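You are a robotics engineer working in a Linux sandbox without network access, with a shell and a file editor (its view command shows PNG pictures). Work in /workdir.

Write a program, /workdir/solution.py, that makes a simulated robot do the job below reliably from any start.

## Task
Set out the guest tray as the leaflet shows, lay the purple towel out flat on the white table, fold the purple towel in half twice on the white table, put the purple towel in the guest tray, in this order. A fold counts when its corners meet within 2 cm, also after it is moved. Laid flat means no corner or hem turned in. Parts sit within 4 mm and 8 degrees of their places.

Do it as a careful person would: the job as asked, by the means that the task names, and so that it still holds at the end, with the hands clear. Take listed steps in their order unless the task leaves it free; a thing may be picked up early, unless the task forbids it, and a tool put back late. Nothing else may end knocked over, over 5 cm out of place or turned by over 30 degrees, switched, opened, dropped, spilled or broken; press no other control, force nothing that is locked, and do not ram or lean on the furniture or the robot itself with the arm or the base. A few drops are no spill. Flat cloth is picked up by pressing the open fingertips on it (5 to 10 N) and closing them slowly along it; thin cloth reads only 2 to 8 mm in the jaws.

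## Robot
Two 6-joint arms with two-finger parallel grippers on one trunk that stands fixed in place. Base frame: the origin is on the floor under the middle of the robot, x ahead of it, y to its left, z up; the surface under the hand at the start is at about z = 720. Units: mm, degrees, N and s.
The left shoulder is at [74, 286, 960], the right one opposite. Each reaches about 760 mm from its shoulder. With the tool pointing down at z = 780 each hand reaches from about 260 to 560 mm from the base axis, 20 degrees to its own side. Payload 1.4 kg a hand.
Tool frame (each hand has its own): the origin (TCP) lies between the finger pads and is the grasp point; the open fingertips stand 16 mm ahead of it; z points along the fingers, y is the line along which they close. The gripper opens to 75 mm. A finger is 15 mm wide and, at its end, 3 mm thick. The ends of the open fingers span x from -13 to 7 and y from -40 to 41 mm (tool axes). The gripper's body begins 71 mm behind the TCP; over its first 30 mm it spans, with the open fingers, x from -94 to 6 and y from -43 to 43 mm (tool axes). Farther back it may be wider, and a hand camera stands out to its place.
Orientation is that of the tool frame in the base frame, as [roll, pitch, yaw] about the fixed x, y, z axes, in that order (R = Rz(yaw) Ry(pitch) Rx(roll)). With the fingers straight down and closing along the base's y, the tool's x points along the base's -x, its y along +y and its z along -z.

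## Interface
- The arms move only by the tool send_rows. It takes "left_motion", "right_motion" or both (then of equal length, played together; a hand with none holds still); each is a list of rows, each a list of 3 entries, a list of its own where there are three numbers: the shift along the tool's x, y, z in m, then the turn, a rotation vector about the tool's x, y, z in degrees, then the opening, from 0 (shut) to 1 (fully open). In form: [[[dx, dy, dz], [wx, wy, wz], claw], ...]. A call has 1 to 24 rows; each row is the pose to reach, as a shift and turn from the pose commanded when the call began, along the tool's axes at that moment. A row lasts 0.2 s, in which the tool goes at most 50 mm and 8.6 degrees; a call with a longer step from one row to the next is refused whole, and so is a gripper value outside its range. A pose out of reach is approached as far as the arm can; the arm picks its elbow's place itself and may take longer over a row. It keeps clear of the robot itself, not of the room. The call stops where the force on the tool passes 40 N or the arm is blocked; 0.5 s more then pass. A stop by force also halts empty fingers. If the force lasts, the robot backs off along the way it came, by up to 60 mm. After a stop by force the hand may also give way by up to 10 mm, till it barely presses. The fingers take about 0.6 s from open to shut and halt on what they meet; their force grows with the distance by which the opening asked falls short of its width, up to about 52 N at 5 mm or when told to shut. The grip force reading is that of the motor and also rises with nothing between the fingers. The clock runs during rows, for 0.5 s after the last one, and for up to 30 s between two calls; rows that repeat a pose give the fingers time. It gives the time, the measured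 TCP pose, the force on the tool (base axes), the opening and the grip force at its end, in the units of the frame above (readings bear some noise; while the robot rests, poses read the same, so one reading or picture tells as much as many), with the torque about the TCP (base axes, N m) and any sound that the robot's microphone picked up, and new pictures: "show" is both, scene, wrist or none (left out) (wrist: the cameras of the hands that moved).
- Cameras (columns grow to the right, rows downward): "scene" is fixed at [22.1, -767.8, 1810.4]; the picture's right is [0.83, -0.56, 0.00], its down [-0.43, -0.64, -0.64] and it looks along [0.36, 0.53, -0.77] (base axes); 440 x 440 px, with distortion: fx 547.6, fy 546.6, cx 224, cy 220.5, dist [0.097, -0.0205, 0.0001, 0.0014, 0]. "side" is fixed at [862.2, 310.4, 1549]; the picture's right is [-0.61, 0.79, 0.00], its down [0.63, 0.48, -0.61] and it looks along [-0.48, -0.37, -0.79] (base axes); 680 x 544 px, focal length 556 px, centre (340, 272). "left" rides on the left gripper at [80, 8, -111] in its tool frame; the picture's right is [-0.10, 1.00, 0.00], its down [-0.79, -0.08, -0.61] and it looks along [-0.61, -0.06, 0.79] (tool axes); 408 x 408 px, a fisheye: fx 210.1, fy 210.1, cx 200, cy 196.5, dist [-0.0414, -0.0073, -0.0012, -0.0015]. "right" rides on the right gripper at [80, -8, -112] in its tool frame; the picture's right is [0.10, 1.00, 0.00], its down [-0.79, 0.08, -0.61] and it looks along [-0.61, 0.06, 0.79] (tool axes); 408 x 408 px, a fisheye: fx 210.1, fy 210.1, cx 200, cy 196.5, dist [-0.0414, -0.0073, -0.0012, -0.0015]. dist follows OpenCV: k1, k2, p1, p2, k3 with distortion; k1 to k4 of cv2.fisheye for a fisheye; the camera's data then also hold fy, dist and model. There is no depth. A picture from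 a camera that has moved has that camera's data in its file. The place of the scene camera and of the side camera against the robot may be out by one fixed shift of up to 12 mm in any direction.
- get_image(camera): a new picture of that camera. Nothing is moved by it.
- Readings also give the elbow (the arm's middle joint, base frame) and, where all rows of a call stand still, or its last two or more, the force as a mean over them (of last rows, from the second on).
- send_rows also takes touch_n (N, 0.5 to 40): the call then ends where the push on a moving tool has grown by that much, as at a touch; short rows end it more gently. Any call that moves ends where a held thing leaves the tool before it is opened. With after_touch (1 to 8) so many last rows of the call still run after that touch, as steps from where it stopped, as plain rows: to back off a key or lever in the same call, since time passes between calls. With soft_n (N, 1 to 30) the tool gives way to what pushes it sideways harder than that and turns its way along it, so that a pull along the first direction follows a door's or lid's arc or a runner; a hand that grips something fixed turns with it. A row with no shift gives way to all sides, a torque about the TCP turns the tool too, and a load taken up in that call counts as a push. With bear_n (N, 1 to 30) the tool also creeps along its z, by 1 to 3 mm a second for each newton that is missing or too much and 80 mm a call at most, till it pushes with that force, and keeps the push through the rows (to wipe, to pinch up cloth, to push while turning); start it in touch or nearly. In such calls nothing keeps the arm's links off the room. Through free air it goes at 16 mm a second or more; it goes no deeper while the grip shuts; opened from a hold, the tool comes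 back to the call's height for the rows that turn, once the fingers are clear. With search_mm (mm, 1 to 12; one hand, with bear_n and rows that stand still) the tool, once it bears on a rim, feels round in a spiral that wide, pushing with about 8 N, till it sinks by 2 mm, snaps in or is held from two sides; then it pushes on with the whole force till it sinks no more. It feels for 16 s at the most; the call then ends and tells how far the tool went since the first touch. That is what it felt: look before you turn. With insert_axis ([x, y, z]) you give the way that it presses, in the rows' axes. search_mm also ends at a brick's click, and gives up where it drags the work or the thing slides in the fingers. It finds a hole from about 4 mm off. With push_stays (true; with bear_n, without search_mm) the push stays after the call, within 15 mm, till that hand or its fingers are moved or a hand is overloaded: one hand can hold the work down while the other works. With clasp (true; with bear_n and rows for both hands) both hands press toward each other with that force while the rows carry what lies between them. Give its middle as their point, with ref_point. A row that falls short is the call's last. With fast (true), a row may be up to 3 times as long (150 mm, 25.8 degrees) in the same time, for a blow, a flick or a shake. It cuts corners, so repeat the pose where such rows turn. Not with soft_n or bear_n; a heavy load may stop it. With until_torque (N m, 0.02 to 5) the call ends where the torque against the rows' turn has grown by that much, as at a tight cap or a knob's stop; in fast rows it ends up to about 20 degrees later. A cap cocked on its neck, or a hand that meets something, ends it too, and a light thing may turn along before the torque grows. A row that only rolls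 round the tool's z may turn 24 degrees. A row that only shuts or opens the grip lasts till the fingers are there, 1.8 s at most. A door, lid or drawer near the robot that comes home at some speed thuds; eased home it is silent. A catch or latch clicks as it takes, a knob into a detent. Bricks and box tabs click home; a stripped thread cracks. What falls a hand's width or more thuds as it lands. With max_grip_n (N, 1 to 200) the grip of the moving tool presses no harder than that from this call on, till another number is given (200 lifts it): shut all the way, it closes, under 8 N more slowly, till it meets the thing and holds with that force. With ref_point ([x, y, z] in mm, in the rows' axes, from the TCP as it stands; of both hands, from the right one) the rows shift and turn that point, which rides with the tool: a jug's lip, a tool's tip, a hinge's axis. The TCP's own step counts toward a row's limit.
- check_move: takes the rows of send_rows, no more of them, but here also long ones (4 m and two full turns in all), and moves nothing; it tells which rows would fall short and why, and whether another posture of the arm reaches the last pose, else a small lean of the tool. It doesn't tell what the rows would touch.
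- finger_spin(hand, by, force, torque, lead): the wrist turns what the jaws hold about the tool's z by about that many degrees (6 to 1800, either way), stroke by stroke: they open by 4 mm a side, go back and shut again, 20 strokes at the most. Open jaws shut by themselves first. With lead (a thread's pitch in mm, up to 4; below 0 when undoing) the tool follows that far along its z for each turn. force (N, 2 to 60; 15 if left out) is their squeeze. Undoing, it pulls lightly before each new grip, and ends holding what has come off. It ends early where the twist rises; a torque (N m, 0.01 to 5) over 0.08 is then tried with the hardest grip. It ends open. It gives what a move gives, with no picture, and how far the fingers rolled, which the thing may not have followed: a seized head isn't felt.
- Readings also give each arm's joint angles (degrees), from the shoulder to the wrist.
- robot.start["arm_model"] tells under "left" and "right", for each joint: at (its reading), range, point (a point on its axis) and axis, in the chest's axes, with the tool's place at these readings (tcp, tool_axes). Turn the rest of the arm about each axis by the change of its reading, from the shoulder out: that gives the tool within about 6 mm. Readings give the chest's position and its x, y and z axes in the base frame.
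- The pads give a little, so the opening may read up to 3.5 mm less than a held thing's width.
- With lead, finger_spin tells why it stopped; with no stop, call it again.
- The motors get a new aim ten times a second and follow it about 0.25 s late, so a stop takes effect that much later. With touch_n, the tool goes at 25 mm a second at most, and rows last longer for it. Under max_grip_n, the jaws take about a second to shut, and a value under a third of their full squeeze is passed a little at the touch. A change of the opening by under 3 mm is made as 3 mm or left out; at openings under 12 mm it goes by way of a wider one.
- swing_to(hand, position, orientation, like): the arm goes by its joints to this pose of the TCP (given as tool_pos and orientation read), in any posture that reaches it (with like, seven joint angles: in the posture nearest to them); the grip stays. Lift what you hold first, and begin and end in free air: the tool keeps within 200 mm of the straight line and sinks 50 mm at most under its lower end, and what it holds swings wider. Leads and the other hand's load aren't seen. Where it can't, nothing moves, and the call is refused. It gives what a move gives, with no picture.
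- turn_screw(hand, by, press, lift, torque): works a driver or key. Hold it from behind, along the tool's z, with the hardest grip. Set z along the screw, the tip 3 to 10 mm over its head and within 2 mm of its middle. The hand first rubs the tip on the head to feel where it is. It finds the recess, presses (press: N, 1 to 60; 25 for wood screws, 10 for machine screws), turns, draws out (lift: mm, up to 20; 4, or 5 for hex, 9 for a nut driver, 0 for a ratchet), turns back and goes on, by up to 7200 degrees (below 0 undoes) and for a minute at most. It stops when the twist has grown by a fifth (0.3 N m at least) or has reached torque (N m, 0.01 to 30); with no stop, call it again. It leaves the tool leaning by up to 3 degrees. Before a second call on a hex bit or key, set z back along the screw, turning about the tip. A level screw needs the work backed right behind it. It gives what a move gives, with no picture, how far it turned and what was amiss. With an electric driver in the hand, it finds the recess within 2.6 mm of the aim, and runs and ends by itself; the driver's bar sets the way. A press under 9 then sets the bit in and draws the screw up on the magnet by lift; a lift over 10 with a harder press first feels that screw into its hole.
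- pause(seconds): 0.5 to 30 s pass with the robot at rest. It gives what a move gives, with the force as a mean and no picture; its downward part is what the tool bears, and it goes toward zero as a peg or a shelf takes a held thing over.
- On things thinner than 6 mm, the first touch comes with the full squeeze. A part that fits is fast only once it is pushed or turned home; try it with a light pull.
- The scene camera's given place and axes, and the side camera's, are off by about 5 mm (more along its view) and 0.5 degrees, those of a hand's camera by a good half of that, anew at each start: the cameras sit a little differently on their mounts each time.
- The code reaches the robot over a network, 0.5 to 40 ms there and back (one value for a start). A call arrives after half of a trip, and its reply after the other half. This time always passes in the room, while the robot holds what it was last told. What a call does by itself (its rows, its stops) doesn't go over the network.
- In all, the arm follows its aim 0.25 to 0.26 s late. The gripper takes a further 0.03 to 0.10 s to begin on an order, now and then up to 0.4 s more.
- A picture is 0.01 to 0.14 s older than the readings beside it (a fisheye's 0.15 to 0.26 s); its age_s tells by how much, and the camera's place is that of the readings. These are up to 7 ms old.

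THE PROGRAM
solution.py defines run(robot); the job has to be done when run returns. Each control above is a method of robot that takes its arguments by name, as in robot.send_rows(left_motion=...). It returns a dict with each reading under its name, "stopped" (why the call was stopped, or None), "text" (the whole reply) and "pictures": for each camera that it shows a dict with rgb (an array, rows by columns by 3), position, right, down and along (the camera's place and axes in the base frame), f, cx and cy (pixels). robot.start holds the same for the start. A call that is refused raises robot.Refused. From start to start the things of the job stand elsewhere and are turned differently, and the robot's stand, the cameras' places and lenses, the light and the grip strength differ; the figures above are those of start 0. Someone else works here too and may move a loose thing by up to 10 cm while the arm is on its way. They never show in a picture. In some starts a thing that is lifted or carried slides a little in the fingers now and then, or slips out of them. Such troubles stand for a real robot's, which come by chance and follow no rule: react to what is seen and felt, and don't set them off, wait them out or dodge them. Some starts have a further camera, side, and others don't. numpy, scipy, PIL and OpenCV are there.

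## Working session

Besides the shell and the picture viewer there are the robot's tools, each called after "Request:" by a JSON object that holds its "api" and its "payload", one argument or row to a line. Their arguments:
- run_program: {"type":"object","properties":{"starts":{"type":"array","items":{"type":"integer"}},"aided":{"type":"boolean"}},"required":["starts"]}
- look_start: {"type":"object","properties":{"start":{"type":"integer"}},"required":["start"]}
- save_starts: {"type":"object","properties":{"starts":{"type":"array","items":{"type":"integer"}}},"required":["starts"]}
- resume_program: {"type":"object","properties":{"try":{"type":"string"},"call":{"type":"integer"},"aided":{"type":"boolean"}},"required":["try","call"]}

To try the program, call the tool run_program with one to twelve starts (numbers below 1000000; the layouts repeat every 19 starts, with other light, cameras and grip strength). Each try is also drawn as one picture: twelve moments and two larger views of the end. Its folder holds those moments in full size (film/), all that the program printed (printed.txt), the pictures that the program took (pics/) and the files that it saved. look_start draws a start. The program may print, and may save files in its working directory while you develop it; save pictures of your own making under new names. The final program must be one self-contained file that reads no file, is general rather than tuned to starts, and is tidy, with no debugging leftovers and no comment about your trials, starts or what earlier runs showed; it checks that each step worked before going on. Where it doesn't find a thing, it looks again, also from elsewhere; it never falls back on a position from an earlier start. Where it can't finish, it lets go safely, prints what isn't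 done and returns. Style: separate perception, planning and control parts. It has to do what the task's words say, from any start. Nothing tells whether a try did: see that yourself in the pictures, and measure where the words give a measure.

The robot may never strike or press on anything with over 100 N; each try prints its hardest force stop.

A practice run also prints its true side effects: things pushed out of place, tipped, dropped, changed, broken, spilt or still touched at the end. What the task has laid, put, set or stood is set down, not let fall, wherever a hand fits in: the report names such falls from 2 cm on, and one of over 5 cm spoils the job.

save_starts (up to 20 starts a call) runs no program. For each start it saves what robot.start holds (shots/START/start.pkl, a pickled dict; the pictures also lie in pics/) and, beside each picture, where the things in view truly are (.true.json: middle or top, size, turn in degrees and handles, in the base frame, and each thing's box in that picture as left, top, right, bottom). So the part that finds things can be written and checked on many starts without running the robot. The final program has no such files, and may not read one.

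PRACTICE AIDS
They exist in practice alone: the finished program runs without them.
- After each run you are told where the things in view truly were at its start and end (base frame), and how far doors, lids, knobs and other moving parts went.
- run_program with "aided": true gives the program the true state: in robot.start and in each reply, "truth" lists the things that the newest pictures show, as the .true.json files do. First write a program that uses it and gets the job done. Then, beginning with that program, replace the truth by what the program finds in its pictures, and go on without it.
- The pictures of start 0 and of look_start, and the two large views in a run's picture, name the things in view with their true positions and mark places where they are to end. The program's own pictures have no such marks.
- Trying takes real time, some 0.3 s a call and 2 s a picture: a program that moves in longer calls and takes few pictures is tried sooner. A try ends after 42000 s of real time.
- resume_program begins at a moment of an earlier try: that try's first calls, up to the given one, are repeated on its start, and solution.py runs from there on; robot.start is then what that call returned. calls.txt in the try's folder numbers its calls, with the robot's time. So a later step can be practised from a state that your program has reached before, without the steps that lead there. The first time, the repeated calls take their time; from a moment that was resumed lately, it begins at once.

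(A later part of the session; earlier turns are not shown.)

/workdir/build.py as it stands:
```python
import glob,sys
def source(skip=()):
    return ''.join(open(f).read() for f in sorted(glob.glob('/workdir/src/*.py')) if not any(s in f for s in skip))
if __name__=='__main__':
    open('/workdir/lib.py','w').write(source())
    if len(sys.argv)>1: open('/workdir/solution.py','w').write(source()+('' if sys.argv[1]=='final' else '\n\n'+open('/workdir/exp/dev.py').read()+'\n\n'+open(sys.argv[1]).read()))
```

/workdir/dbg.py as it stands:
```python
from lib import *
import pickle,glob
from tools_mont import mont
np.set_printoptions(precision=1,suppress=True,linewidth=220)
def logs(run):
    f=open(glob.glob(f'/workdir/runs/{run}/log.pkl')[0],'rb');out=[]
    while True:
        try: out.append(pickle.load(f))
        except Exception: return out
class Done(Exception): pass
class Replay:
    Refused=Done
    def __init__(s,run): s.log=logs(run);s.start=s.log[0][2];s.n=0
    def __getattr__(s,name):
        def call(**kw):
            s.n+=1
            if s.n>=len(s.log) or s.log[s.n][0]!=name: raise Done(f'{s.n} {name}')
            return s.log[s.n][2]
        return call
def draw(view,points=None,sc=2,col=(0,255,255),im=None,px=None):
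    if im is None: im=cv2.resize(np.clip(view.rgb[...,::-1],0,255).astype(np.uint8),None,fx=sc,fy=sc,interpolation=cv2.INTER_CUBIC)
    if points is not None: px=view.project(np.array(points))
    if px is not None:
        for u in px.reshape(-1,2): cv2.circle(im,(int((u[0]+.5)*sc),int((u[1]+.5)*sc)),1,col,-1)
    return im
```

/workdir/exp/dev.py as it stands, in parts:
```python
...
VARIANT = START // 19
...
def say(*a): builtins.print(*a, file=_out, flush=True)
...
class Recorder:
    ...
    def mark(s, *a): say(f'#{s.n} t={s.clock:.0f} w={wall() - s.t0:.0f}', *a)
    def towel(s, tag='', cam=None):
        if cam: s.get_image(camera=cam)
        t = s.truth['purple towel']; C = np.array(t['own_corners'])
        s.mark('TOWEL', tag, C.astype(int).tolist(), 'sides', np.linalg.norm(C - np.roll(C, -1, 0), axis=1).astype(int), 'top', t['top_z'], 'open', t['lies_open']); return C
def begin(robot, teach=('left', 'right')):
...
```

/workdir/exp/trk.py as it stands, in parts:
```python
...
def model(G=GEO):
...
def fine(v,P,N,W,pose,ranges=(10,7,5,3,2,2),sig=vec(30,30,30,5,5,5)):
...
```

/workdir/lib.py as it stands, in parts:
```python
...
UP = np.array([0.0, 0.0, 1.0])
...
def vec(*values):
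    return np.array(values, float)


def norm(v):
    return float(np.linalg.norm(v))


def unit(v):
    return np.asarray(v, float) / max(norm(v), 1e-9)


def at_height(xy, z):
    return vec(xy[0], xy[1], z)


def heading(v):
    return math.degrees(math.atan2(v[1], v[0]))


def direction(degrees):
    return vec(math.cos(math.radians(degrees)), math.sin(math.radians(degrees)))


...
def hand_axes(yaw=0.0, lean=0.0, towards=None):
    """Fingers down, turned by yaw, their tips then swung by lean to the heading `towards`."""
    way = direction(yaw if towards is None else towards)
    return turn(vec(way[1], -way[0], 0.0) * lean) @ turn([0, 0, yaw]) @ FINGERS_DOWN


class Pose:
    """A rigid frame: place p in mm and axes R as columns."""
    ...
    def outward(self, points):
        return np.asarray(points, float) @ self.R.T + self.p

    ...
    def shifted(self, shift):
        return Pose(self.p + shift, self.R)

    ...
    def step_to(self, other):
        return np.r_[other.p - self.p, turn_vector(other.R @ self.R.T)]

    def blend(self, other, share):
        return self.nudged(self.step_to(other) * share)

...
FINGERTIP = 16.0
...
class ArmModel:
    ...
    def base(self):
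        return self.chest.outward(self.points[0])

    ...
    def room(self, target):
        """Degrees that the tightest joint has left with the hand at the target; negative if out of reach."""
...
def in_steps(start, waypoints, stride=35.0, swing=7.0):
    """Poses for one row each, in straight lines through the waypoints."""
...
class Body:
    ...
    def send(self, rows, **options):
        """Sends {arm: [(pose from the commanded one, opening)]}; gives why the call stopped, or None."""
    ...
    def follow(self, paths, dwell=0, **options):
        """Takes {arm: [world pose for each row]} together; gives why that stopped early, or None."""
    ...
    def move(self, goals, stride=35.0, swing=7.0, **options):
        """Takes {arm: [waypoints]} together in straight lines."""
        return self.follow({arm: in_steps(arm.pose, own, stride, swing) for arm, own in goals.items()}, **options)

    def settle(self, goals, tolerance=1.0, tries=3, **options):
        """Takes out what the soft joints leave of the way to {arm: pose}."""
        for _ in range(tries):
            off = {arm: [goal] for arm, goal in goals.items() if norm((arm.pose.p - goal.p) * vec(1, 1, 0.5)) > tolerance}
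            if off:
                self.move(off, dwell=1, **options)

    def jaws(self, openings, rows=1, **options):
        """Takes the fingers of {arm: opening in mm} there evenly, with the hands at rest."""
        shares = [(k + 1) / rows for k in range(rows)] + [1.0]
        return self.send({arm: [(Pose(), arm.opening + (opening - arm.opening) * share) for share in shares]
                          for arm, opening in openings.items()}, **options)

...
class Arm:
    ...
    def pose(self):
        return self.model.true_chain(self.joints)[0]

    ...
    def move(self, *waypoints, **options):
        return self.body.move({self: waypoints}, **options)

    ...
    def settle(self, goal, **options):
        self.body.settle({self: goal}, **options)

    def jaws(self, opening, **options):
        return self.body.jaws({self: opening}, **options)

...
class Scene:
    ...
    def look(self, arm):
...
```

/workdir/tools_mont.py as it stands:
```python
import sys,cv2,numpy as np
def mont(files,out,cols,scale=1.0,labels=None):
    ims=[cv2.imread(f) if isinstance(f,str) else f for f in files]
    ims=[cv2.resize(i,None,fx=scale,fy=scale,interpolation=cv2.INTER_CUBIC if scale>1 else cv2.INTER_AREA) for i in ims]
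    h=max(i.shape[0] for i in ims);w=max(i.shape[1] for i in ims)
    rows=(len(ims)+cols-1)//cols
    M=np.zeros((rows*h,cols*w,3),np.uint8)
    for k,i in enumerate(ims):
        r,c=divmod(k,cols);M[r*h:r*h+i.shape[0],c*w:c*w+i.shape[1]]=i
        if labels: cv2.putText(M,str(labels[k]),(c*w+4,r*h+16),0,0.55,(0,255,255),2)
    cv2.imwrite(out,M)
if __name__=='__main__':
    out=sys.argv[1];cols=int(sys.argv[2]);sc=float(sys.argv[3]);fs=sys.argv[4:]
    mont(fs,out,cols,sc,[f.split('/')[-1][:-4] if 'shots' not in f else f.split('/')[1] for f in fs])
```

```bash
cd /workdir; cat runs/008_start7/out.txt runs/008_start26/out.txt
```

```text
#16 t=24 w=73 taught [-0.6 -0.3  0.   1.1 -0.   1.5  0.3 -1.3  1.3 -4.   0.5 -6.9 -1.3 -1.7 -1.1  0.2 -0.3 -0.1] [-1.2 -0.2  0.2 -0.  -1.1  3.   0.7 -1.3  1.2 -7.2 -2.7  1.1 -0.6  1.4 -0.5 -0.3 -0.1  0.3]
       (170, 300, 740) (0, 0) ["row 3 (row 3: the arm would meet the robot's body; short by 53.0 mm and 1.0 degrees; no clear posture reaches the last pose from here; it does with the tool turned by [1.0, 15.0, 0.0] degrees about the base axes)"]
       (230, 300, 740) (0, 0) ["row 2 (row 2: the arm would meet the robot's body; short by 13.0 mm and 1.0 degrees; no clear posture reaches the last pose from here; it does with the tool turned by [-10.0, 11.0, 0.0] degrees about the base axes)"]
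L (0, 0) 740 100:XXX.. 200:XXX.. 300:XXX.. 400:XXX..
L (0, 0) 860 100:X.... 200:X.... 300:XX... 400:.....
L (0, 0) 940 100:..... 200:..... 300:..... 400:.....
L (0, -15) 740 100:..... 200:..... 300:..... 400:.....
L (0, -15) 860 100:X.... 200:X.... 300:X.... 400:X....
L (0, -15) 940 100:..... 200:..... 300:..... 400:.....
       (260, 100, 740) (0, 20) ["row 3 (row 3: the arm would meet the robot's body; short by 75.0 mm and 2.0 degrees; no clear posture reaches the last pose from here; it does with the tool turned by [-19.0, 22.0, -7.0] degrees about the base axes)"]
       (290, 200, 740) (0, 20) ["row 3 (row 3: the arm would meet the robot's body; short by 44.0 mm and 2.0 degrees; no clear posture reaches the last pose from here; it does with the tool turned by [-9.0, 11.0, -4.0] degrees about the base axes)"]
L (0, 20) 740 100:XXXXX 200:XXXXX 300:--XXX 400:XXXXX
       (200, 300, 860) (0, 20) ["row 2 (row 2: the arm would meet the robot's body; short by 57.0 mm and 4.0 degrees; no clear posture reaches the last pose from here; it does with the tool turned by [-28.0, 1.0, -10.0] degrees about the base axes)"]
L (0, 20) 860 100:..... 200:XX... 300:XXXX. 400:.....
L (0, 20) 940 100:..... 200:..... 300:XX... 400:.....
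       (170, 200, 740) (90, 0) ["row 3 (row 3: the arm would meet the robot's body; short by 102.0 mm and 30.0 degrees; no clear posture reaches the last pose from here)"]
L (90, 0) 740 100:----- 200:XX... 300:XX... 400:XX...
L (90, 0) 860 100:----- 200:XX... 300:XX... 400:XX...
       (170, 300, 940) (90, 0) ["row 3 (row 3: the arm would meet the robot's body; short by 12.0 mm and 6.0 degrees; no clear posture reaches the last pose from here; it does with the tool turned by [-10.0, 11.0, 0.0] degrees about the base axes)"]
L (90, 0) 940 100:----- 200:..... 300:X.... 400:.....
L (-70, 0) 740 100:XX... 200:XX... 300:XX... 400:XX...
L (-70, 0) 860 100:XX... 200:XX... 300:X.... 400:X....
L (-70, 0) 940 100:..... 200:..... 300:X.... 400:.....
       (200, 200, 740) (45, 0) ["row 3 (row 3: the arm would meet the robot's body; short by 20.0 mm and 3.0 degrees; no clear posture reaches the last pose from here; it does with the tool turned by [-10.0, 11.0, 0.0] degrees about the base axes)"]
       (230, 200, 740) (45, 0) ["row 3 (row 3: the arm would meet the robot's body; short by 12.0 mm and 2.0 degrees; no clear posture reaches the last pose from here; it does with the tool turned by [-15.0, 1.0, 0.0] degrees about the base axes)"]
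       (200, 300, 740) (45, 0) ["row 3 (row 3: the arm would meet the robot's body; short by 15.0 mm and 3.0 degrees; no clear posture reaches the last pose from here; it does with the tool turned by [-10.0, 11.0, 0.0] degrees about the base axes)"]
L (45, 0) 740 100:XXX.. 200:XXX.. 300:XXX.. 400:XXX..
       (170, 400, 860) (45, 0) ["row 2 (row 2: the arm would meet the robot's body; short by 29.0 mm and 8.0 degrees; no clear posture reaches the last pose from here; it does with the tool turned by [22.0, 20.0, 0.0] degrees about the base axes)"]
L (45, 0) 860 100:X.... 200:X.... 300:X.... 400:X....
L (45, 0) 940 100:..... 200:..... 300:..... 400:.....
#16 t=23 w=69 taught [ 0.  -0.7  1.1  0.2 -0.   1.9  0.3 -1.2  1.2 -1.   3.7 -5.4 -2.9 -1.6 -1.2  0.  -0.1 -0.1] [-0.7 -0.7  0.4  0.3 -0.9  3.5  0.7 -1.2  1.2 -3.1 -4.1 -1.  -0.6  0.7 -0.1 -0.3 -0.3  0.3]
R (0, 0) 740 -50:XXXX. 50:XXXX. 150:XXXX- 250:-----
R (0, 0) 860 -50:X.... 50:X.... 150:X..-- 250:-----
R (0, 0) 940 -50:..... 50:..... 150:----- 250:-----
R (60, 15) 740 -50:XX... 50:XXX.. 150:XXX.. 250:-----
R (60, 15) 860 -50:XX... 50:XX... 150:XX... 250:-----
R (60, 15) 940 -50:..... 50:..... 150:....- 250:-----
R (60, 35) 740 -50:XXX.. 50:XXX.. 150:XXX.. 250:XXX..
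R (60, 35) 860 -50:XX... 50:XX... 150:XX... 250:XX...
R (60, 35) 940 -50:..... 50:..... 150:..... 250:X...-
R (90, 30) 740 -50:XXX.. 50:XXX.. 150:XXX.. 250:XXX..
R (90, 30) 860 -50:XX... 50:XX... 150:XX... 250:XX..-
R (90, 30) 940 -50:..... 50:..... 150:..... 250:X----
R (70, 45) 740 -50:XXX.. 50:XXX.. 150:XXX.. 250:XXX..
R (70, 45) 860 -50:XX... 50:XX... 150:XX... 250:XX...
R (70, 45) 940 -50:..... 50:..... 150:..... 250:X....
```

```bash
cd /workdir
cat > exp/cloth.py <<'E'
def tip_pose(point, yaw, lean=0.0, towards=None):
    R = hand_axes(yaw, lean, towards)
    return Pose(np.array(point, float) - R[:, 2] * FINGERTIP + UP * 6 * abs(R[2, 0]), R)
def tip_reach(arm, point, yaw, towards=None, lean=0.0, room=5):
    for a in np.arange(lean, 56, 2.0):
        p = tip_pose(point, yaw, a, towards)
        if arm.model.room(p) > room: break
    return p
def radial(arm, xy): return heading(np.array(xy[:2]) - arm.model.base[:2])
def tip(arm): return arm.pose.outward(vec(0, 0, FINGERTIP))
def pinch(rec, body, poses, opening, force=7, rows=8):
    for a in poses: a.opening = opening
    body.move({a: [p.shifted(UP * 70), p.shifted(UP * 15)] for a, p in poses.items()})
    body.move({a: [p.shifted(UP * 5)] for a, p in poses.items()}, stride=8, dwell=1)
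    body.settle({a: p.shifted(UP * 4) for a, p in poses.items()}, tolerance=1.5, tries=1)
    ops = [opening] * 4 + list(np.linspace(opening, 0, rows + 1)[1:]) + [0] * 2
    body.send({a: [(Pose(), o) for o in ops] for a in poses}, bear_n=force)
    rec.mark('pinched', *[f"{a.side} off {a.pose.p - p.p} rot {p.step_to(a.pose)[3:]} w {a.width} g {body.readings[a.side + '_grasp_force']} F {body.readings[a.side + '_force']}" for a, p in poses.items()])
    body.send({a: [(Pose((0, 0, -k)), 0) for k in (6, 12, 16)] for a in poses})
    rec.mark('  unloaded', *[f"{a.side} off {a.pose.p - p.p} w {a.width} g {body.readings[a.side + '_grasp_force']}" for a, p in poses.items()])
def state(rec, body, tag):
    rec.mark(tag, *[f"{a.side} tip {tip(a)} w {a.width} g {body.readings[a.side + '_grasp_force']}" for a in (body.left, body.right)])
def shots(rec, *cams):
    for c in cams:
        if c != 'side' or 'side' in rec.start['pictures']: rec.get_image(camera=c)
def let_go(body, arms, opening=50, away=UP * 60):
    body.jaws({a: opening for a in arms}, rows=3)
    body.move({a: [a.pose.shifted(UP * 25), a.pose.shifted(away)] for a in arms}, stride=20)
def left_pose(L, point, yaw):
    if point[0] < 275: return tip_pose(point, yaw, -min(20, (275 - point[0]) * .3), 0)
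    return tip_reach(L, point, yaw)
def survey(rec, scene, L, tag, x=430):
    y = scene.board.p[1] + 420
    L.opening = 75; L.move(L.pose.shifted(UP * 40), Pose((x, y, 930), hand_axes(0, 0)), dwell=2); scene.look(L); shots(rec, 'side')
    return rec.towel(tag)[:, :2]
def flatten(rec, body, scene, L, opening=45):
    edge, yb = scene.board.p[0] - 190, scene.board.p[1] + 240
    C = np.array(rec.truth['purple towel']['own_corners'])[:, :2]
    psi = -5; ax = direction(psi); near_t = vec(max(edge + 25, 205), yb + 190); far_t = near_t + ax * 410
    far = (C[0] + C[1]) / 2; yaw = heading(C[1] - C[0]) - 90
    if far[0] < far_t[0] + 25:
        g = far - direction(yaw) * 22
        pinch(rec, body, {L: left_pose(L, at_height(g, 722), yaw)}, opening)
        e = far_t + ax * 25 - ax * 22
        L.move(left_pose(L, at_height(g, 730), yaw), left_pose(L, at_height(e, 728), psi), stride=16, swing=4); state(rec, body, 'far dragged')
        let_go(body, [L]); C = survey(rec, scene, L, 'after far')
    near = (C[2] + C[3]) / 2; yaw = heading(C[2] - C[3]) - 90
    g = near + direction(yaw) * 22
    pinch(rec, body, {L: left_pose(L, at_height(g, 722), yaw)}, opening)
    e = near_t + ax * 22
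    L.move(left_pose(L, at_height(g, 730), yaw), left_pose(L, at_height(e, 728), psi), stride=16, swing=4); state(rec, body, 'near dragged')
    let_go(body, [L]); return survey(rec, scene, L, 'flat')
E
cat > exp/e7.py <<'E'
exec(open('/workdir/exp/cloth.py').read())
def experiment(robot):
    rec, body, scene, L, R = begin(robot); v = VARIANT; yb = scene.board.p[1] + 240
    opening = (45, 32, 58)[v % 3]; across = v % 2 == 0; force = 7
    say('variant', v, 'opening', opening, 'across', across)
    R.move(Pose((330, yb - 150, 900), hand_axes(60, 25)))
    C = flatten(rec, body, scene, L, opening)
    # fold 1
    a, b = (C[0] + C[3]) / 2, (C[1] + C[2]) / 2; u = unit(b - a); yaw = heading(u)
    gr, gl = a + u * 20, b - u * 20
    yr = yaw if across else radial(R, gr)
    pinch(rec, body, {R: tip_reach(R, at_height(gr, 722), yr), L: tip_pose(at_height(gl, 722), yaw)}, opening, force); shots(rec, 'left', 'right')
    span = norm(tip(L)[:2] - tip(R)[:2]); y0 = yb + 45
    def both(x, z, w=1.0):
        r = vec(x, y0, z); l = vec(x, y0 + span, z); rad = radial(R, r)
        return {R: tip_reach(R, r, 90 if across else rad, rad), L: tip_reach(L, l, 90, 0)}
    up = {R: tip_reach(R, at_height(gr, 790), yr), L: tip_pose(at_height(gl, 790), yaw)}
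    ways = [up, both(330, 900), both(270, 945)]
    def go(ways, stride=18, swing=4):
        paths = {L: [], R: []}; at = {L: L.pose, R: R.pose}
        for w in ways:
            n = max(len(in_steps(at[k], [w[k]], stride, swing)) for k in w)
            for k in w: paths[k] += [at[k].blend(w[k], (i + 1) / n) for i in range(n)]
            at = w
        return body.follow(paths)
    go(ways); state(rec, body, 'lifted'); shots(rec, 'side', 'scene'); rec.towel('hang')
    go([both(310, 925), both(400, 835), both(500, 735)]); state(rec, body, 'laid'); shots(rec, 'left', 'right')
    let_go(body, [L, R]); R.move(Pose((330, yb - 100, 900), hand_axes(60, 25)))
    C = survey(rec, scene, L, 'fold1', 400); say('  GAPS', norm(C[0] - C[3]), norm(C[1] - C[2]))
    if max(norm(C[0] - C[3]), norm(C[1] - C[2])) > 60: return
    # fold 2
    u = unit(C[1] + C[2] - C[0] - C[3]); ax = vec(u[1], -u[0]); hem = C.mean(0)
    yr = min(heading(ax) + 35, radial(R, hem)) if across else radial(R, hem)
    gr = hem + ax * (22 if across else opening / 2 + 8); gl = hem + ax * 180
    pinch(rec, body, {R: tip_reach(R, at_height(gr, 724), yr), L: tip_reach(L, at_height(gl, 724), heading(ax))}, opening, force); shots(rec, 'left', 'right')
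    span = norm(tip(L)[:2] - tip(R)[:2]); x0 = 290
    def both2(y, z, x0=x0):
        r = vec(x0, y, z); l = vec(x0 + span, y, z)
        return {R: tip_reach(R, r, yr, radial(R, r), 15), L: tip_reach(L, l, 0, radial(L, l))}
    go([{R: tip_reach(R, at_height(gr, 770), yr), L: tip_reach(L, at_height(gl, 770), heading(ax))}, both2(yb + 100, 850), both2(yb + 35, 875)]); state(rec, body, 'lifted'); shots(rec, 'side', 'scene'); rec.towel('hang')
    go([both2(yb + 65, 855), both2(yb + 195, 738)]); state(rec, body, 'laid'); shots(rec, 'left', 'right')
    let_go(body, [L, R]); R.move(Pose((330, yb - 100, 900), hand_axes(60, 25)))
    C = survey(rec, scene, L, 'fold2', 400); say('  GAPS', [round(norm(p - q)) for i, p in enumerate(C) for q in C[:i]])
E
python build.py exp/e7.py
```

```text
(no output)
```

Request:
{"api": "run_program", "payload": {
  "starts": [2,21,40,59,7,26,93,112],
  "aided": true
}}

```text
start 2: the program ran to its end; ended at 50 s after 27 calls; force stops 0; side effects: none; picture: runs/009_start2/film.png
truly, at the start (base frame, mm): small shampoo bottle middle [415.0, -435.0, 770.0], turned -83.0 degrees; small conditioner bottle middle [488.0, -356.0, 770.0], turned -94.0 degrees; small body wash bottle middle [480.0, -435.0, 770.0], turned -97.0 degrees; small lotion bottle middle [415.0, -365.0, 770.0], turned -97.0 degrees; china soap dish middle [325.0, -373.0, 736.0], turned -88.0 degrees; guest soap middle [240.0, -445.0, 739.0], turned -92.0 degrees; cotton pad jar middle [354.0, -460.0, 756.0], turned -68.0 degrees; wooden jar lid middle [228.0, -370.0, 737.0], turned -88.0 degrees; purple towel middle [569.0, 234.0, 733.0], its own corners [[618.0, 57.0, 727.0], [711.0, 312.0, 723.0], [489.0, 411.0, 725.0], [426.0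, 160.0, 723.0]], 54% lying open; white table top [565.0, -310.0, 720.0], turned -90.0 degrees; guest tray top [355.0, -105.0, 734.0], turned -90.0 degrees; bamboo guest tray middle [355.0, -162.0, 741.0], turned -90.0 degrees; green work board middle [345.0, -240.0, 724.0], turned -90.0 degrees
truly, at the end (base frame, mm): small shampoo bottle middle [415.0, -435.0, 770.0], turned -83.0 degrees; small conditioner bottle middle [488.0, -356.0, 770.0], turned -94.0 degrees; small body wash bottle middle [480.0, -435.0, 770.0], turned -97.0 degrees; small lotion bottle middle [415.0, -365.0, 770.0], turned -97.0 degrees; china soap dish middle [325.0, -373.0, 736.0], turned -88.0 degrees; guest soap middle [240.0, -445.0, 739.0], turned -92.0 degrees; cotton pad jar middle [354.0, -460.0, 756.0], turned -68.0 degrees; wooden jar lid middle [228.0, -370.0, 737.0], turned -88.0 degrees; purple towel middle [438.0, 195.0, 723.0], its own corners [[651.0, 69.0, 727.0], [639.0, 337.0, 723.0], [232.0, 318.0, 725.0], [241.0, 47.0, 723.0]], 100% lying open; white table top [565.0, -310.0, 720.0], turned -90.0 degrees; guest tray top [355.0, -105.0, 734.0], turned -90.0 degrees; bamboo guest tray middle [355.0, -162.0, 741.0], turned -90.0 degrees; green work board middle [345.0, -240.0, 724.0], turned -90.0 degrees; guest tray leaflet middle [666.0, -341.0, 853.0], turned -91.0 degrees
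failed, see out.txt

start 21: the program ran to its end; ended at 90 s after 48 calls; force stops 0; side effects: none; picture: runs/009_start21/film.png
truly, at the start (base frame, mm): small shampoo bottle middle [415.0, -435.0, 770.0], turned -83.0 degrees; small conditioner bottle middle [488.0, -356.0, 770.0], turned -94.0 degrees; small body wash bottle middle [480.0, -435.0, 770.0], turned -97.0 degrees; small lotion bottle middle [415.0, -365.0, 770.0], turned -97.0 degrees; china soap dish middle [325.0, -373.0, 736.0], turned -88.0 degrees; guest soap middle [240.0, -445.0, 739.0], turned -92.0 degrees; cotton pad jar middle [354.0, -460.0, 756.0], turned -68.0 degrees; wooden jar lid middle [228.0, -370.0, 737.0], turned -88.0 degrees; purple towel middle [569.0, 234.0, 733.0], its own corners [[618.0, 57.0, 727.0], [711.0, 312.0, 723.0], [489.0, 411.0, 725.0], [426.0, 160.0, 723.0]], 54% lying open; white table top [565.0, -310.0, 720.0], turned -90.0 degrees; guest tray top [355.0, -105.0, 734.0], turned -90.0 degrees; bamboo guest tray middle [355.0, -162.0, 741.0], turned -90.0 degrees; green work board middle [345.0, -240.0, 724.0], turned -90.0 degrees
truly, at the end (base frame, mm): small shampoo bottle middle [415.0, -435.0, 770.0], turned -83.0 degrees; small conditioner bottle middle [488.0, -356.0, 770.0], turned -94.0 degrees; small body wash bottle middle [480.0, -435.0, 770.0], turned -97.0 degrees; small lotion bottle middle [415.0, -365.0, 770.0], turned -97.0 degrees; china soap dish middle [325.0, -373.0, 736.0], turned -88.0 degrees; guest soap middle [240.0, -445.0, 739.0], turned -92.0 degrees; cotton pad jar middle [354.0, -460.0, 756.0], turned -68.0 degrees; wooden jar lid middle [228.0, -370.0, 737.0], turned -88.0 degrees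; purple towel middle [400.0, 235.0, 734.0], its own corners [[524.0, 268.0, 723.0], [352.0, 338.0, 723.0], [340.0, 377.0, 723.0], [248.0, 116.0, 723.0]], 45% lying open; white table top [565.0, -310.0, 720.0], turned -90.0 degrees; guest tray top [355.0, -105.0, 734.0], turned -90.0 degrees; bamboo guest tray middle [355.0, -162.0, 741.0], turned -90.0 degrees; green work board middle [345.0, -240.0, 724.0], turned -90.0 degrees; guest tray leaflet middle [666.0, -341.0, 853.0], turned -91.0 degrees

start 40: the program ran to its end; ended at 115 s after 66 calls; force stops 0; side effects: none; picture: runs/009_start40/film.png
truly, at the start (base frame, mm): small shampoo bottle middle [415.0, -435.0, 770.0], turned -83.0 degrees; small conditioner bottle middle [488.0, -356.0, 770.0], turned -94.0 degrees; small body wash bottle middle [480.0, -435.0, 770.0], turned -97.0 degrees; small lotion bottle middle [415.0, -365.0, 770.0], turned -97.0 degrees; china soap dish middle [325.0, -373.0, 736.0], turned -88.0 degrees; guest soap middle [240.0, -445.0, 739.0], turned -92.0 degrees; cotton pad jar middle [354.0, -460.0, 756.0], turned -68.0 degrees; wooden jar lid middle [228.0, -370.0, 737.0], turned -88.0 degrees; purple towel middle [569.0, 234.0, 733.0], its own corners [[618.0, 57.0, 727.0], [711.0, 312.0, 723.0], [489.0, 411.0, 725.0], [426.0, 160.0, 723.0]], 54% lying open; white table top [565.0, -310.0, 720.0], turned -90.0 degrees; guest tray top [355.0, -105.0, 734.0], turned -90.0 degrees; bamboo guest tray middle [355.0, -162.0, 741.0], turned -90.0 degrees; green work board middle [345.0, -240.0, 724.0], turned -90.0 degrees
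truly, at the end (base frame, mm): small shampoo bottle middle [415.0, -435.0, 770.0], turned -83.0 degrees; small conditioner bottle middle [488.0, -356.0, 770.0], turned -94.0 degrees; small body wash bottle middle [480.0, -435.0, 770.0], turned -97.0 degrees; small lotion bottle middle [415.0, -365.0, 770.0], turned -97.0 degrees; china soap dish middle [325.0, -373.0, 736.0], turned -88.0 degrees; guest soap middle [240.0, -445.0, 739.0], turned -92.0 degrees; cotton pad jar middle [354.0, -460.0, 756.0], turned -68.0 degrees; wooden jar lid middle [228.0, -370.0, 737.0], turned -88.0 degrees; purple towel middle [422.0, 150.0, 726.0], its own corners [[340.0, 3.0, 725.0], [336.0, 275.0, 723.0], [303.0, 280.0, 723.0], [328.0, 3.0, 726.0]], 55% lying open; white table top [565.0, -310.0, 720.0], turned -90.0 degrees; guest tray top [355.0, -105.0, 734.0], turned -90.0 degrees; bamboo guest tray middle [355.0, -162.0, 741.0], turned -90.0 degrees; green work board middle [345.0, -240.0, 724.0], turned -90.0 degrees; guest tray leaflet middle [666.0, -341.0, 853.0], turned -91.0 degrees

start 59: the program ran to its end; ended at 84 s after 43 calls; force stops 0; side effects: gt towel is still touched; picture: runs/009_start59/film.png
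truly, at the start (base frame, mm): small shampoo bottle middle [415.0, -435.0, 770.0], turned -83.0 degrees; small conditioner bottle middle [488.0, -356.0, 770.0], turned -94.0 degrees; small body wash bottle middle [480.0, -435.0, 770.0], turned -97.0 degrees; small lotion bottle middle [415.0, -365.0, 770.0], turned -97.0 degrees; china soap dish middle [325.0, -373.0, 736.0], turned -88.0 degrees; guest soap middle [240.0, -445.0, 739.0], turned -92.0 degrees; cotton pad jar middle [354.0, -460.0, 756.0], turned -68.0 degrees; wooden jar lid middle [228.0, -370.0, 737.0], turned -88.0 degrees; purple towel middle [569.0, 234.0, 733.0], its own corners [[618.0, 57.0, 727.0], [711.0, 312.0, 723.0], [489.0, 411.0, 725.0], [426.0, 160.0, 723.0]], 54% lying open; white table top [565.0, -310.0, 720.0], turned -90.0 degrees; guest tray top [355.0, -105.0, 734.0], turned -90.0 degrees; bamboo guest tray middle [355.0, -162.0, 741.0], turned -90.0 degrees; green work board middle [345.0, -240.0, 724.0], turned -90.0 degrees
truly, at the end (base frame, mm): small shampoo bottle middle [415.0, -435.0, 770.0], turned -83.0 degrees; small conditioner bottle middle [488.0, -356.0, 770.0], turned -94.0 degrees; small body wash bottle middle [480.0, -435.0, 770.0], turned -97.0 degrees; small lotion bottle middle [415.0, -365.0, 770.0], turned -97.0 degrees; china soap dish middle [325.0, -373.0, 736.0], turned -88.0 degrees; guest soap middle [240.0, -445.0, 739.0], turned -92.0 degrees; cotton pad jar middle [354.0, -460.0, 756.0], turned -68.0 degrees; wooden jar lid middle [228.0, -370.0, 737.0], turned -88.0 degrees; purple towel middle [400.0, 223.0, 737.0], its own corners [[505.0, 206.0, 726.0], [340.0, 316.0, 723.0], [334.0, 348.0, 723.0], [286.0, 78.0, 723.0]], 37%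 lying open; white table top [565.0, -310.0, 720.0], turned -90.0 degrees; guest tray top [355.0, -105.0, 734.0], turned -90.0 degrees; bamboo guest tray middle [355.0, -162.0, 741.0], turned -90.0 degrees; green work board middle [345.0, -240.0, 724.0], turned -90.0 degrees; guest tray leaflet middle [666.0, -341.0, 853.0], turned -91.0 degrees
failed, see out.txt

start 7: the program ran to its end; ended at 51 s after 25 calls; force stops 0; side effects: none; picture: runs/009_start7/film.png
truly, at the start (base frame, mm): small shampoo bottle middle [402.0, -365.0, 770.0], turned -173.0 degrees; small conditioner bottle middle [480.0, -265.0, 770.0], turned -84.0 degrees; small body wash bottle middle [480.0, -335.0, 770.0], turned -97.0 degrees; small lotion bottle middle [415.0, -265.0, 770.0], turned -97.0 degrees; china soap dish middle [325.0, -273.0, 736.0], turned -88.0 degrees; guest soap middle [240.0, -345.0, 739.0], turned -92.0 degrees; cotton pad jar middle [337.0, -353.0, 756.0], turned -90.0 degrees; wooden jar lid middle [228.0, -270.0, 737.0], turned -88.0 degrees; purple towel middle [464.0, 329.0, 733.0], its own corners [[498.0, 149.0, 727.0], [612.0, 396.0, 723.0], [398.0, 512.0, 725.0], [316.0, 268.0, 723.0]], 54% lying open; white table top [565.0, -210.0, 720.0], turned -90.0 degrees; guest tray top [355.0, -5.0, 734.0], turned -90.0 degrees; bamboo guest tray middle [355.0, -62.0, 741.0], turned -90.0 degrees; green work board middle [345.0, -140.0, 724.0], turned -90.0 degrees
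truly, at the end (base frame, mm): small shampoo bottle middle [402.0, -365.0, 770.0], turned -173.0 degrees; small conditioner bottle middle [480.0, -265.0, 770.0], turned -84.0 degrees; small body wash bottle middle [480.0, -335.0, 770.0], turned -97.0 degrees; small lotion bottle middle [415.0, -265.0, 770.0], turned -97.0 degrees; china soap dish middle [325.0, -273.0, 736.0], turned -88.0 degrees; guest soap middle [240.0, -345.0, 739.0], turned -92.0 degrees; cotton pad jar middle [337.0, -353.0, 756.0], turned -90.0 degrees; wooden jar lid middle [228.0, -270.0, 737.0], turned -88.0 degrees; purple towel middle [494.0, 319.0, 727.0], its own corners [[602.0, 125.0, 726.0], [650.0, 390.0, 723.0], [405.0, 514.0, 725.0], [316.0, 266.0, 723.0]], 71% lying open; white table top [565.0, -210.0, 720.0], turned -90.0 degrees; guest tray top [355.0, -5.0, 734.0], turned -90.0 degrees; bamboo guest tray middle [355.0, -62.0, 741.0], turned -90.0 degrees; green work board middle [345.0, -140.0, 724.0], turned -90.0 degrees; guest tray leaflet middle [671.0, -221.0, 853.0], turned -104.0 degrees
failed, see out.txt

start 26: the program ran to its end; ended at 44 s after 25 calls; force stops 0; side effects: none; picture: runs/009_start26/film.png
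truly, at the start (base frame, mm): small shampoo bottle middle [402.0, -365.0, 770.0], turned -173.0 degrees; small conditioner bottle middle [480.0, -265.0, 770.0], turned -84.0 degrees; small body wash bottle middle [480.0, -335.0, 770.0], turned -97.0 degrees; small lotion bottle middle [415.0, -265.0, 770.0], turned -97.0 degrees; china soap dish middle [325.0, -273.0, 736.0], turned -88.0 degrees; guest soap middle [240.0, -345.0, 739.0], turned -92.0 degrees; cotton pad jar middle [337.0, -353.0, 756.0], turned -90.0 degrees; wooden jar lid middle [228.0, -270.0, 737.0], turned -88.0 degrees; purple towel middle [464.0, 329.0, 733.0], its own corners [[498.0, 149.0, 727.0], [612.0, 396.0, 723.0], [398.0, 512.0, 725.0], [316.0, 268.0, 723.0]], 54% lying open; white table top [565.0, -210.0, 720.0], turned -90.0 degrees; guest tray top [355.0, -5.0, 734.0], turned -90.0 degrees; bamboo guest tray middle [355.0, -62.0, 741.0], turned -90.0 degrees; green work board middle [345.0, -140.0, 724.0], turned -90.0 degrees; guest tray leaflet middle [671.0, -221.0, 853.0], turned -104.0 degrees
truly, at the end (base frame, mm): small shampoo bottle middle [402.0, -365.0, 770.0], turned -173.0 degrees; small conditioner bottle middle [480.0, -265.0, 770.0], turned -84.0 degrees; small body wash bottle middle [480.0, -335.0, 770.0], turned -97.0 degrees; small lotion bottle middle [415.0, -265.0, 770.0], turned -97.0 degrees; china soap dish middle [325.0, -273.0, 736.0], turned -88.0 degrees; guest soap middle [240.0, -345.0, 739.0], turned -92.0 degrees; cotton pad jar middle [337.0, -353.0, 756.0], turned -90.0 degrees; wooden jar lid middle [228.0, -270.0, 737.0], turned -88.0 degrees; purple towel middle [494.0, 322.0, 727.0], its own corners [[591.0, 130.0, 727.0],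 [691.0, 373.0, 723.0], [403.0, 513.0, 725.0], [316.0, 267.0, 723.0]], 73% lying open; white table top [565.0, -210.0, 720.0], turned -90.0 degrees; guest tray top [355.0, -5.0, 734.0], turned -90.0 degrees; bamboo guest tray middle [355.0, -62.0, 741.0], turned -90.0 degrees; green work board middle [345.0, -140.0, 724.0], turned -90.0 degrees; guest tray leaflet middle [671.0, -221.0, 853.0], turned -104.0 degrees
failed, see out.txt

start 93: the program ran to its end; ended at 44 s after 28 calls; force stops 0; side effects: none; picture: runs/009_start93/film.png
truly, at the start (base frame, mm): small shampoo bottle middle [415.0, -485.0, 770.0], turned -83.0 degrees; small conditioner bottle middle [480.0, -415.0, 770.0], turned -84.0 degrees; small body wash bottle middle [461.0, -468.0, 770.0], turned 93.0 degrees; small lotion bottle middle [415.0, -415.0, 770.0], turned -97.0 degrees; china soap dish middle [325.0, -423.0, 736.0], turned -88.0 degrees; guest soap middle [262.0, -506.0, 739.0], turned 169.0 degrees; cotton pad jar middle [337.0, -503.0, 756.0], turned -90.0 degrees; wooden jar lid middle [228.0, -420.0, 737.0], turned -88.0 degrees; purple towel middle [559.0, 180.0, 733.0], its own corners [[576.0, -3.0, 727.0], [712.0, 232.0, 723.0], [511.0, 368.0, 725.0], [406.0, 132.0, 723.0]], 54% lying open; white table top [565.0, -360.0, 720.0], turned -90.0 degrees; guest tray top [355.0, -155.0, 734.0], turned -90.0 degrees; bamboo guest tray middle [355.0, -212.0, 741.0], turned -90.0 degrees; green work board middle [345.0, -290.0, 724.0], turned -90.0 degrees
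truly, at the end (base frame, mm): small shampoo bottle middle [415.0, -485.0, 770.0], turned -83.0 degrees; small conditioner bottle middle [480.0, -415.0, 770.0], turned -84.0 degrees; small body wash bottle middle [461.0, -468.0, 770.0], turned 93.0 degrees; small lotion bottle middle [415.0, -415.0, 770.0], turned -97.0 degrees; china soap dish middle [325.0, -423.0, 736.0], turned -88.0 degrees; guest soap middle [262.0, -506.0, 739.0], turned 169.0 degrees; cotton pad jar middle [337.0, -503.0, 756.0], turned -90.0 degrees; wooden jar lid middle [228.0, -420.0, 737.0], turned -88.0 degrees; purple towel middle [559.0, 180.0, 733.0], its own corners [[576.0, -3.0, 727.0], [712.0, 232.0, 723.0], [511.0, 368.0, 725.0], [405.0, 133.0, 723.0]], 54% lying open; white table top [565.0, -360.0, 720.0], turned -90.0 degrees; guest tray top [355.0, -155.0, 734.0], turned -90.0 degrees; bamboo guest tray middle [355.0, -212.0, 741.0], turned -90.0 degrees; green work board middle [345.0, -290.0, 724.0], turned -90.0 degrees; guest tray leaflet middle [698.0, -356.0, 853.0], turned -74.0 degrees
failed, see out.txt

start 112: the program ran to its end; ended at 46 s after 28 calls; force stops 0; side effects: none; picture: runs/009_start112/film.png
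truly, at the start (base frame, mm): small shampoo bottle middle [415.0, -485.0, 770.0], turned -83.0 degrees; small conditioner bottle middle [480.0, -415.0, 770.0], turned -84.0 degrees; small body wash bottle middle [461.0, -468.0, 770.0], turned 93.0 degrees; small lotion bottle middle [415.0, -415.0, 770.0], turned -97.0 degrees; china soap dish middle [325.0, -423.0, 736.0], turned -88.0 degrees; guest soap middle [262.0, -506.0, 739.0], turned 169.0 degrees; cotton pad jar middle [337.0, -503.0, 756.0], turned -90.0 degrees; wooden jar lid middle [228.0, -420.0, 737.0], turned -88.0 degrees; purple towel middle [559.0, 180.0, 733.0], its own corners [[576.0, -3.0, 727.0], [712.0, 232.0, 723.0], [511.0, 368.0, 725.0], [406.0, 132.0, 723.0]], 54% lying open; white table top [565.0, -360.0, 720.0], turned -90.0 degrees; guest tray top [355.0, -155.0, 734.0], turned -90.0 degrees; bamboo guest tray middle [355.0, -212.0, 741.0], turned -90.0 degrees; green work board middle [345.0, -290.0, 724.0], turned -90.0 degrees
truly, at the end (base frame, mm): small shampoo bottle middle [415.0, -485.0, 770.0], turned -83.0 degrees; small conditioner bottle middle [480.0, -415.0, 770.0], turned -84.0 degrees; small body wash bottle middle [461.0, -468.0, 770.0], turned 93.0 degrees; small lotion bottle middle [415.0, -415.0, 770.0], turned -97.0 degrees; china soap dish middle [325.0, -423.0, 736.0], turned -88.0 degrees; guest soap middle [262.0, -506.0, 739.0], turned 169.0 degrees; cotton pad jar middle [337.0, -503.0, 756.0], turned -90.0 degrees; wooden jar lid middle [228.0, -420.0, 737.0], turned -88.0 degrees; purple towel middle [427.0, 151.0, 724.0], its own corners [[619.0, 6.0, 727.0], [636.0, 277.0, 723.0], [227.0, 276.0, 725.0], [220.0, 39.0, 723.0]], 95% lying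 open; white table top [565.0, -360.0, 720.0], turned -90.0 degrees; guest tray top [355.0, -155.0, 734.0], turned -90.0 degrees; bamboo guest tray middle [355.0, -212.0, 741.0], turned -90.0 degrees; green work board middle [345.0, -290.0, 724.0], turned -90.0 degrees; guest tray leaflet middle [698.0, -356.0, 853.0], turned -74.0 degrees
failed, see out.txt
```

```bash
cd /workdir; for s in 2 21 7; do echo == $s; tail -n +2 runs/009_start$s/out.txt | cut -c1-260; done; grep -H -E "GAPS|Error|Trouble" runs/009_*/out.txt
```

```text
== 2
variant 0 opening 45 across True
#20 t=34 w=142 pinched left off [-0.8  0.7 -4.6] rot [ 0.5  0.4 -0.3] w 3.8 g 53.5 F [-1.1, -0.5, 8.6]
#21 t=35 w=156   unloaded left off [-0.6  1.4 -2.5] w 3.8 g 54.0
#22 t=39 w=209 near dragged left tip [228.7 188.7 724.8] w 3.8 g 54.1 right tip [ 339.  -137.6  885.1] w 75.0 g 0.2
#27 t=50 w=292 TOWEL flat [[651, 69, 727], [639, 337, 723], [232, 318, 725], [241, 47, 723]] sides [268 407 271 410] top 729.0 open 1.0
Traceback (most recent call last):
  File "solution.py", line 767, in run
    try: experiment(robot)
         ~~~~~~~~~~^^^^^^^
  File "solution.py", line 782, in experiment
    pinch(rec, body, {R: tip_reach(R, at_height(gr, 722), yr), L: tip_pose(at_height(gl, 722), yaw)}, opening, force); shots(rec, 'left', 'right')
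    ~~~~~^^^^^^^^^^^^^^^^^^^^^^^^^^^^^^^^^^^^^^^^^^^^^^^^^^^^^^^^^^^^^^^^^^^^^^^^^^^^^^^^^^^^^^^^^^^^^^^^^^^^^^^^^^^^
  File "<string>", line 13, in pinch
  File "solution.py", line 581, in move
    return self.follow({arm: in_steps(arm.pose, own, stride, swing) for arm, own in goals.items()}, **options)
           ~~~~~~~~~~~^^^^^^^^^^^^^^^^^^^^^^^^^^^^^^^^^^^^^^^^^^^^^^^^^^^^^^^^^^^^^^^^^^^^^^^^^^^^^^^^^^^^^^^^
  File "solution.py", line 571, in follow
    steps = {arm: arm.steps_to(poses[done:done + MOST_ROWS]) for arm, poses in paths.items()}
                  ~~~~~~~~~~~~^^^^^^^^^^^^^^^^^^^^^^^^^^^^^^
  File "solution.py", line 624, in steps_to
    raise Trouble(f"the {self.side} hand can't reach {np.round(pose.p)}")
<run_path>.Trouble: the right hand can't reach [445.  75. 809.]

== 21
variant 1 opening 32 across False
#21 t=35 w=146 pinched left off [ 4.  -0.9 -3.9] rot [ 0.1  0.  -0.3] w 3.1 g 52.4 F [-0.8, 1.2, 7.4]
#22 t=36 w=159   unloaded left off [ 4.1 -1.  -1.9] w 3.1 g 52.2
#23 t=40 w=209 near dragged left tip [234.6 191.6 727. ] w 3.1 g 52.5 right tip [ 339.6 -138.6  884.4] w 75.0 g 0.0
#28 t=51 w=283 TOWEL flat [[651, 69, 727], [644, 337, 723], [230, 319, 725], [236, 58, 723]] sides [268 414 261 415] top 736.0 open 1.0
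#32 t=71 w=454 pinched right off [ 8.5  9.4 -4.9] rot [ 0.8 -1.1 -0.1] w 0.0 g 5.1 F [-0.1, -0.3, 8.2] left off [ 6.8 -3.4 -2. ] rot [-1.4 -1.5  0.3] w 3.1 g 53.9 F [-2.5, 0.2, 8.9]
#33 t=72 w=478   unloaded right off [ 7.9  8.  -3.7] w 0.0 g 4.3 left off [ 6.7 -3.2  0.3] w 3.1 g 54.3
   #36 t=74.4 stopped in row 6 (right hand): the held thing left the tool; the commanded pose is now the 
#36 t=74 w=522 lifted left tip [429.1 306.8 785.7] w 3.1 g 53.9 right tip [433.9  74.4 772.4] w 0.0 g 4.7
#38 t=74 w=525 TOWEL hang [[645, 89, 727], [600, 359, 723], [257, 341, 725], [260, 62, 723]] sides [273 343 279 385] top 798.0 open 0.9
#40 t=81 w=631 laid left tip [501.1 258.4 736.1] w 3.1 g 54.2 right tip [498.1  44.6 734.4] w 0.0 g 5.0
#48 t=90 w=688 TOWEL fold1 [[524, 268, 723], [352, 338, 723], [340, 377, 723], [248, 116, 723]] sides [185  40 276 315] top 769.0 open 0.45
  GAPS 315.08728949292765 40.80441152620633
== 7
variant 0 opening 45 across True
#21 t=40 w=208 pinched left off [ 0.1  0.9 -0.6] rot [ 0.3  0.2 -0.2] w 5.5 g 9.3 F [1.1, 0.5, 6.4]
#22 t=41 w=226   unloaded left off [-0.3  0.4  0.2] w 5.5 g 8.7
#23 t=43 w=253 far dragged left tip [612.6 256.7 727.1] w 5.1 g 8.4 right tip [336.9 -38.2 882. ] w 74.9 g 0.1
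Traceback (most recent call last):
  File "solution.py", line 767, in run
    try: experiment(robot)
         ~~~~~~~~~~^^^^^^^
  File "solution.py", line 777, in experiment
    C = flatten(rec, body, scene, L, opening)
  File "<string>", line 46, in flatten
  File "<string>", line 34, in survey
  File "solution.py", line 629, in move
    return self.body.move({self: waypoints}, **options)
           ~~~~~~~~~~~~~~^^^^^^^^^^^^^^^^^^^^^^^^^^^^^^
  File "solution.py", line 581, in move
    return self.follow({arm: in_steps(arm.pose, own, stride, swing) for arm, own in goals.items()}, **options)
           ~~~~~~~~~~~^^^^^^^^^^^^^^^^^^^^^^^^^^^^^^^^^^^^^^^^^^^^^^^^^^^^^^^^^^^^^^^^^^^^^^^^^^^^^^^^^^^^^^^^
  File "solution.py", line 571, in follow
    steps = {arm: arm.steps_to(poses[done:done + MOST_ROWS]) for arm, poses in paths.items()}
                  ~~~~~~~~~~~~^^^^^^^^^^^^^^^^^^^^^^^^^^^^^^
  File "solution.py", line 624, in steps_to
    raise Trouble(f"the {self.side} hand can't reach {np.round(pose.p)}")
<run_path>.Trouble: the left hand can't reach [605. 257. 820.]

runs/009_start112/out.txt:    raise Trouble(f"the {self.side} hand can't reach {np.round(pose.p)}")
runs/009_start112/out.txt:<run_path>.Trouble: the right hand can't reach [420.  42. 808.]
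runs/009_start2/out.txt:    raise Trouble(f"the {self.side} hand can't reach {np.round(pose.p)}")
runs/009_start2/out.txt:<run_path>.Trouble: the right hand can't reach [445.  75. 809.]
runs/009_start21/out.txt:  GAPS 315.08728949292765 40.80441152620633
runs/009_start26/out.txt:    raise Trouble(f"the {self.side} hand can't reach {np.round(pose.p)}")
runs/009_start26/out.txt:<run_path>.Trouble: the left hand can't reach [603. 254. 801.]
runs/009_start40/out.txt:  GAPS 12.0 33.37663853655727
runs/009_start40/out.txt:  GAPS [272, 279, 33, 12, 272, 278]
runs/009_start59/out.txt:    raise Trouble(f"the {self.side} hand can't reach {np.round(pose.p)}")
runs/009_start59/out.txt:<run_path>.Trouble: the right hand can't reach [499.  44. 814.]
runs/009_start7/out.txt:    raise Trouble(f"the {self.side} hand can't reach {np.round(pose.p)}")
runs/009_start7/out.txt:<run_path>.Trouble: the left hand can't reach [605. 257. 820.]
runs/009_start93/out.txt:    raise Trouble(f"the {self.side} hand can't reach {np.round(pose.p)}")
runs/009_start93/out.txt:<run_path>.Trouble: the right hand can't reach [497.  77. 809.]
```

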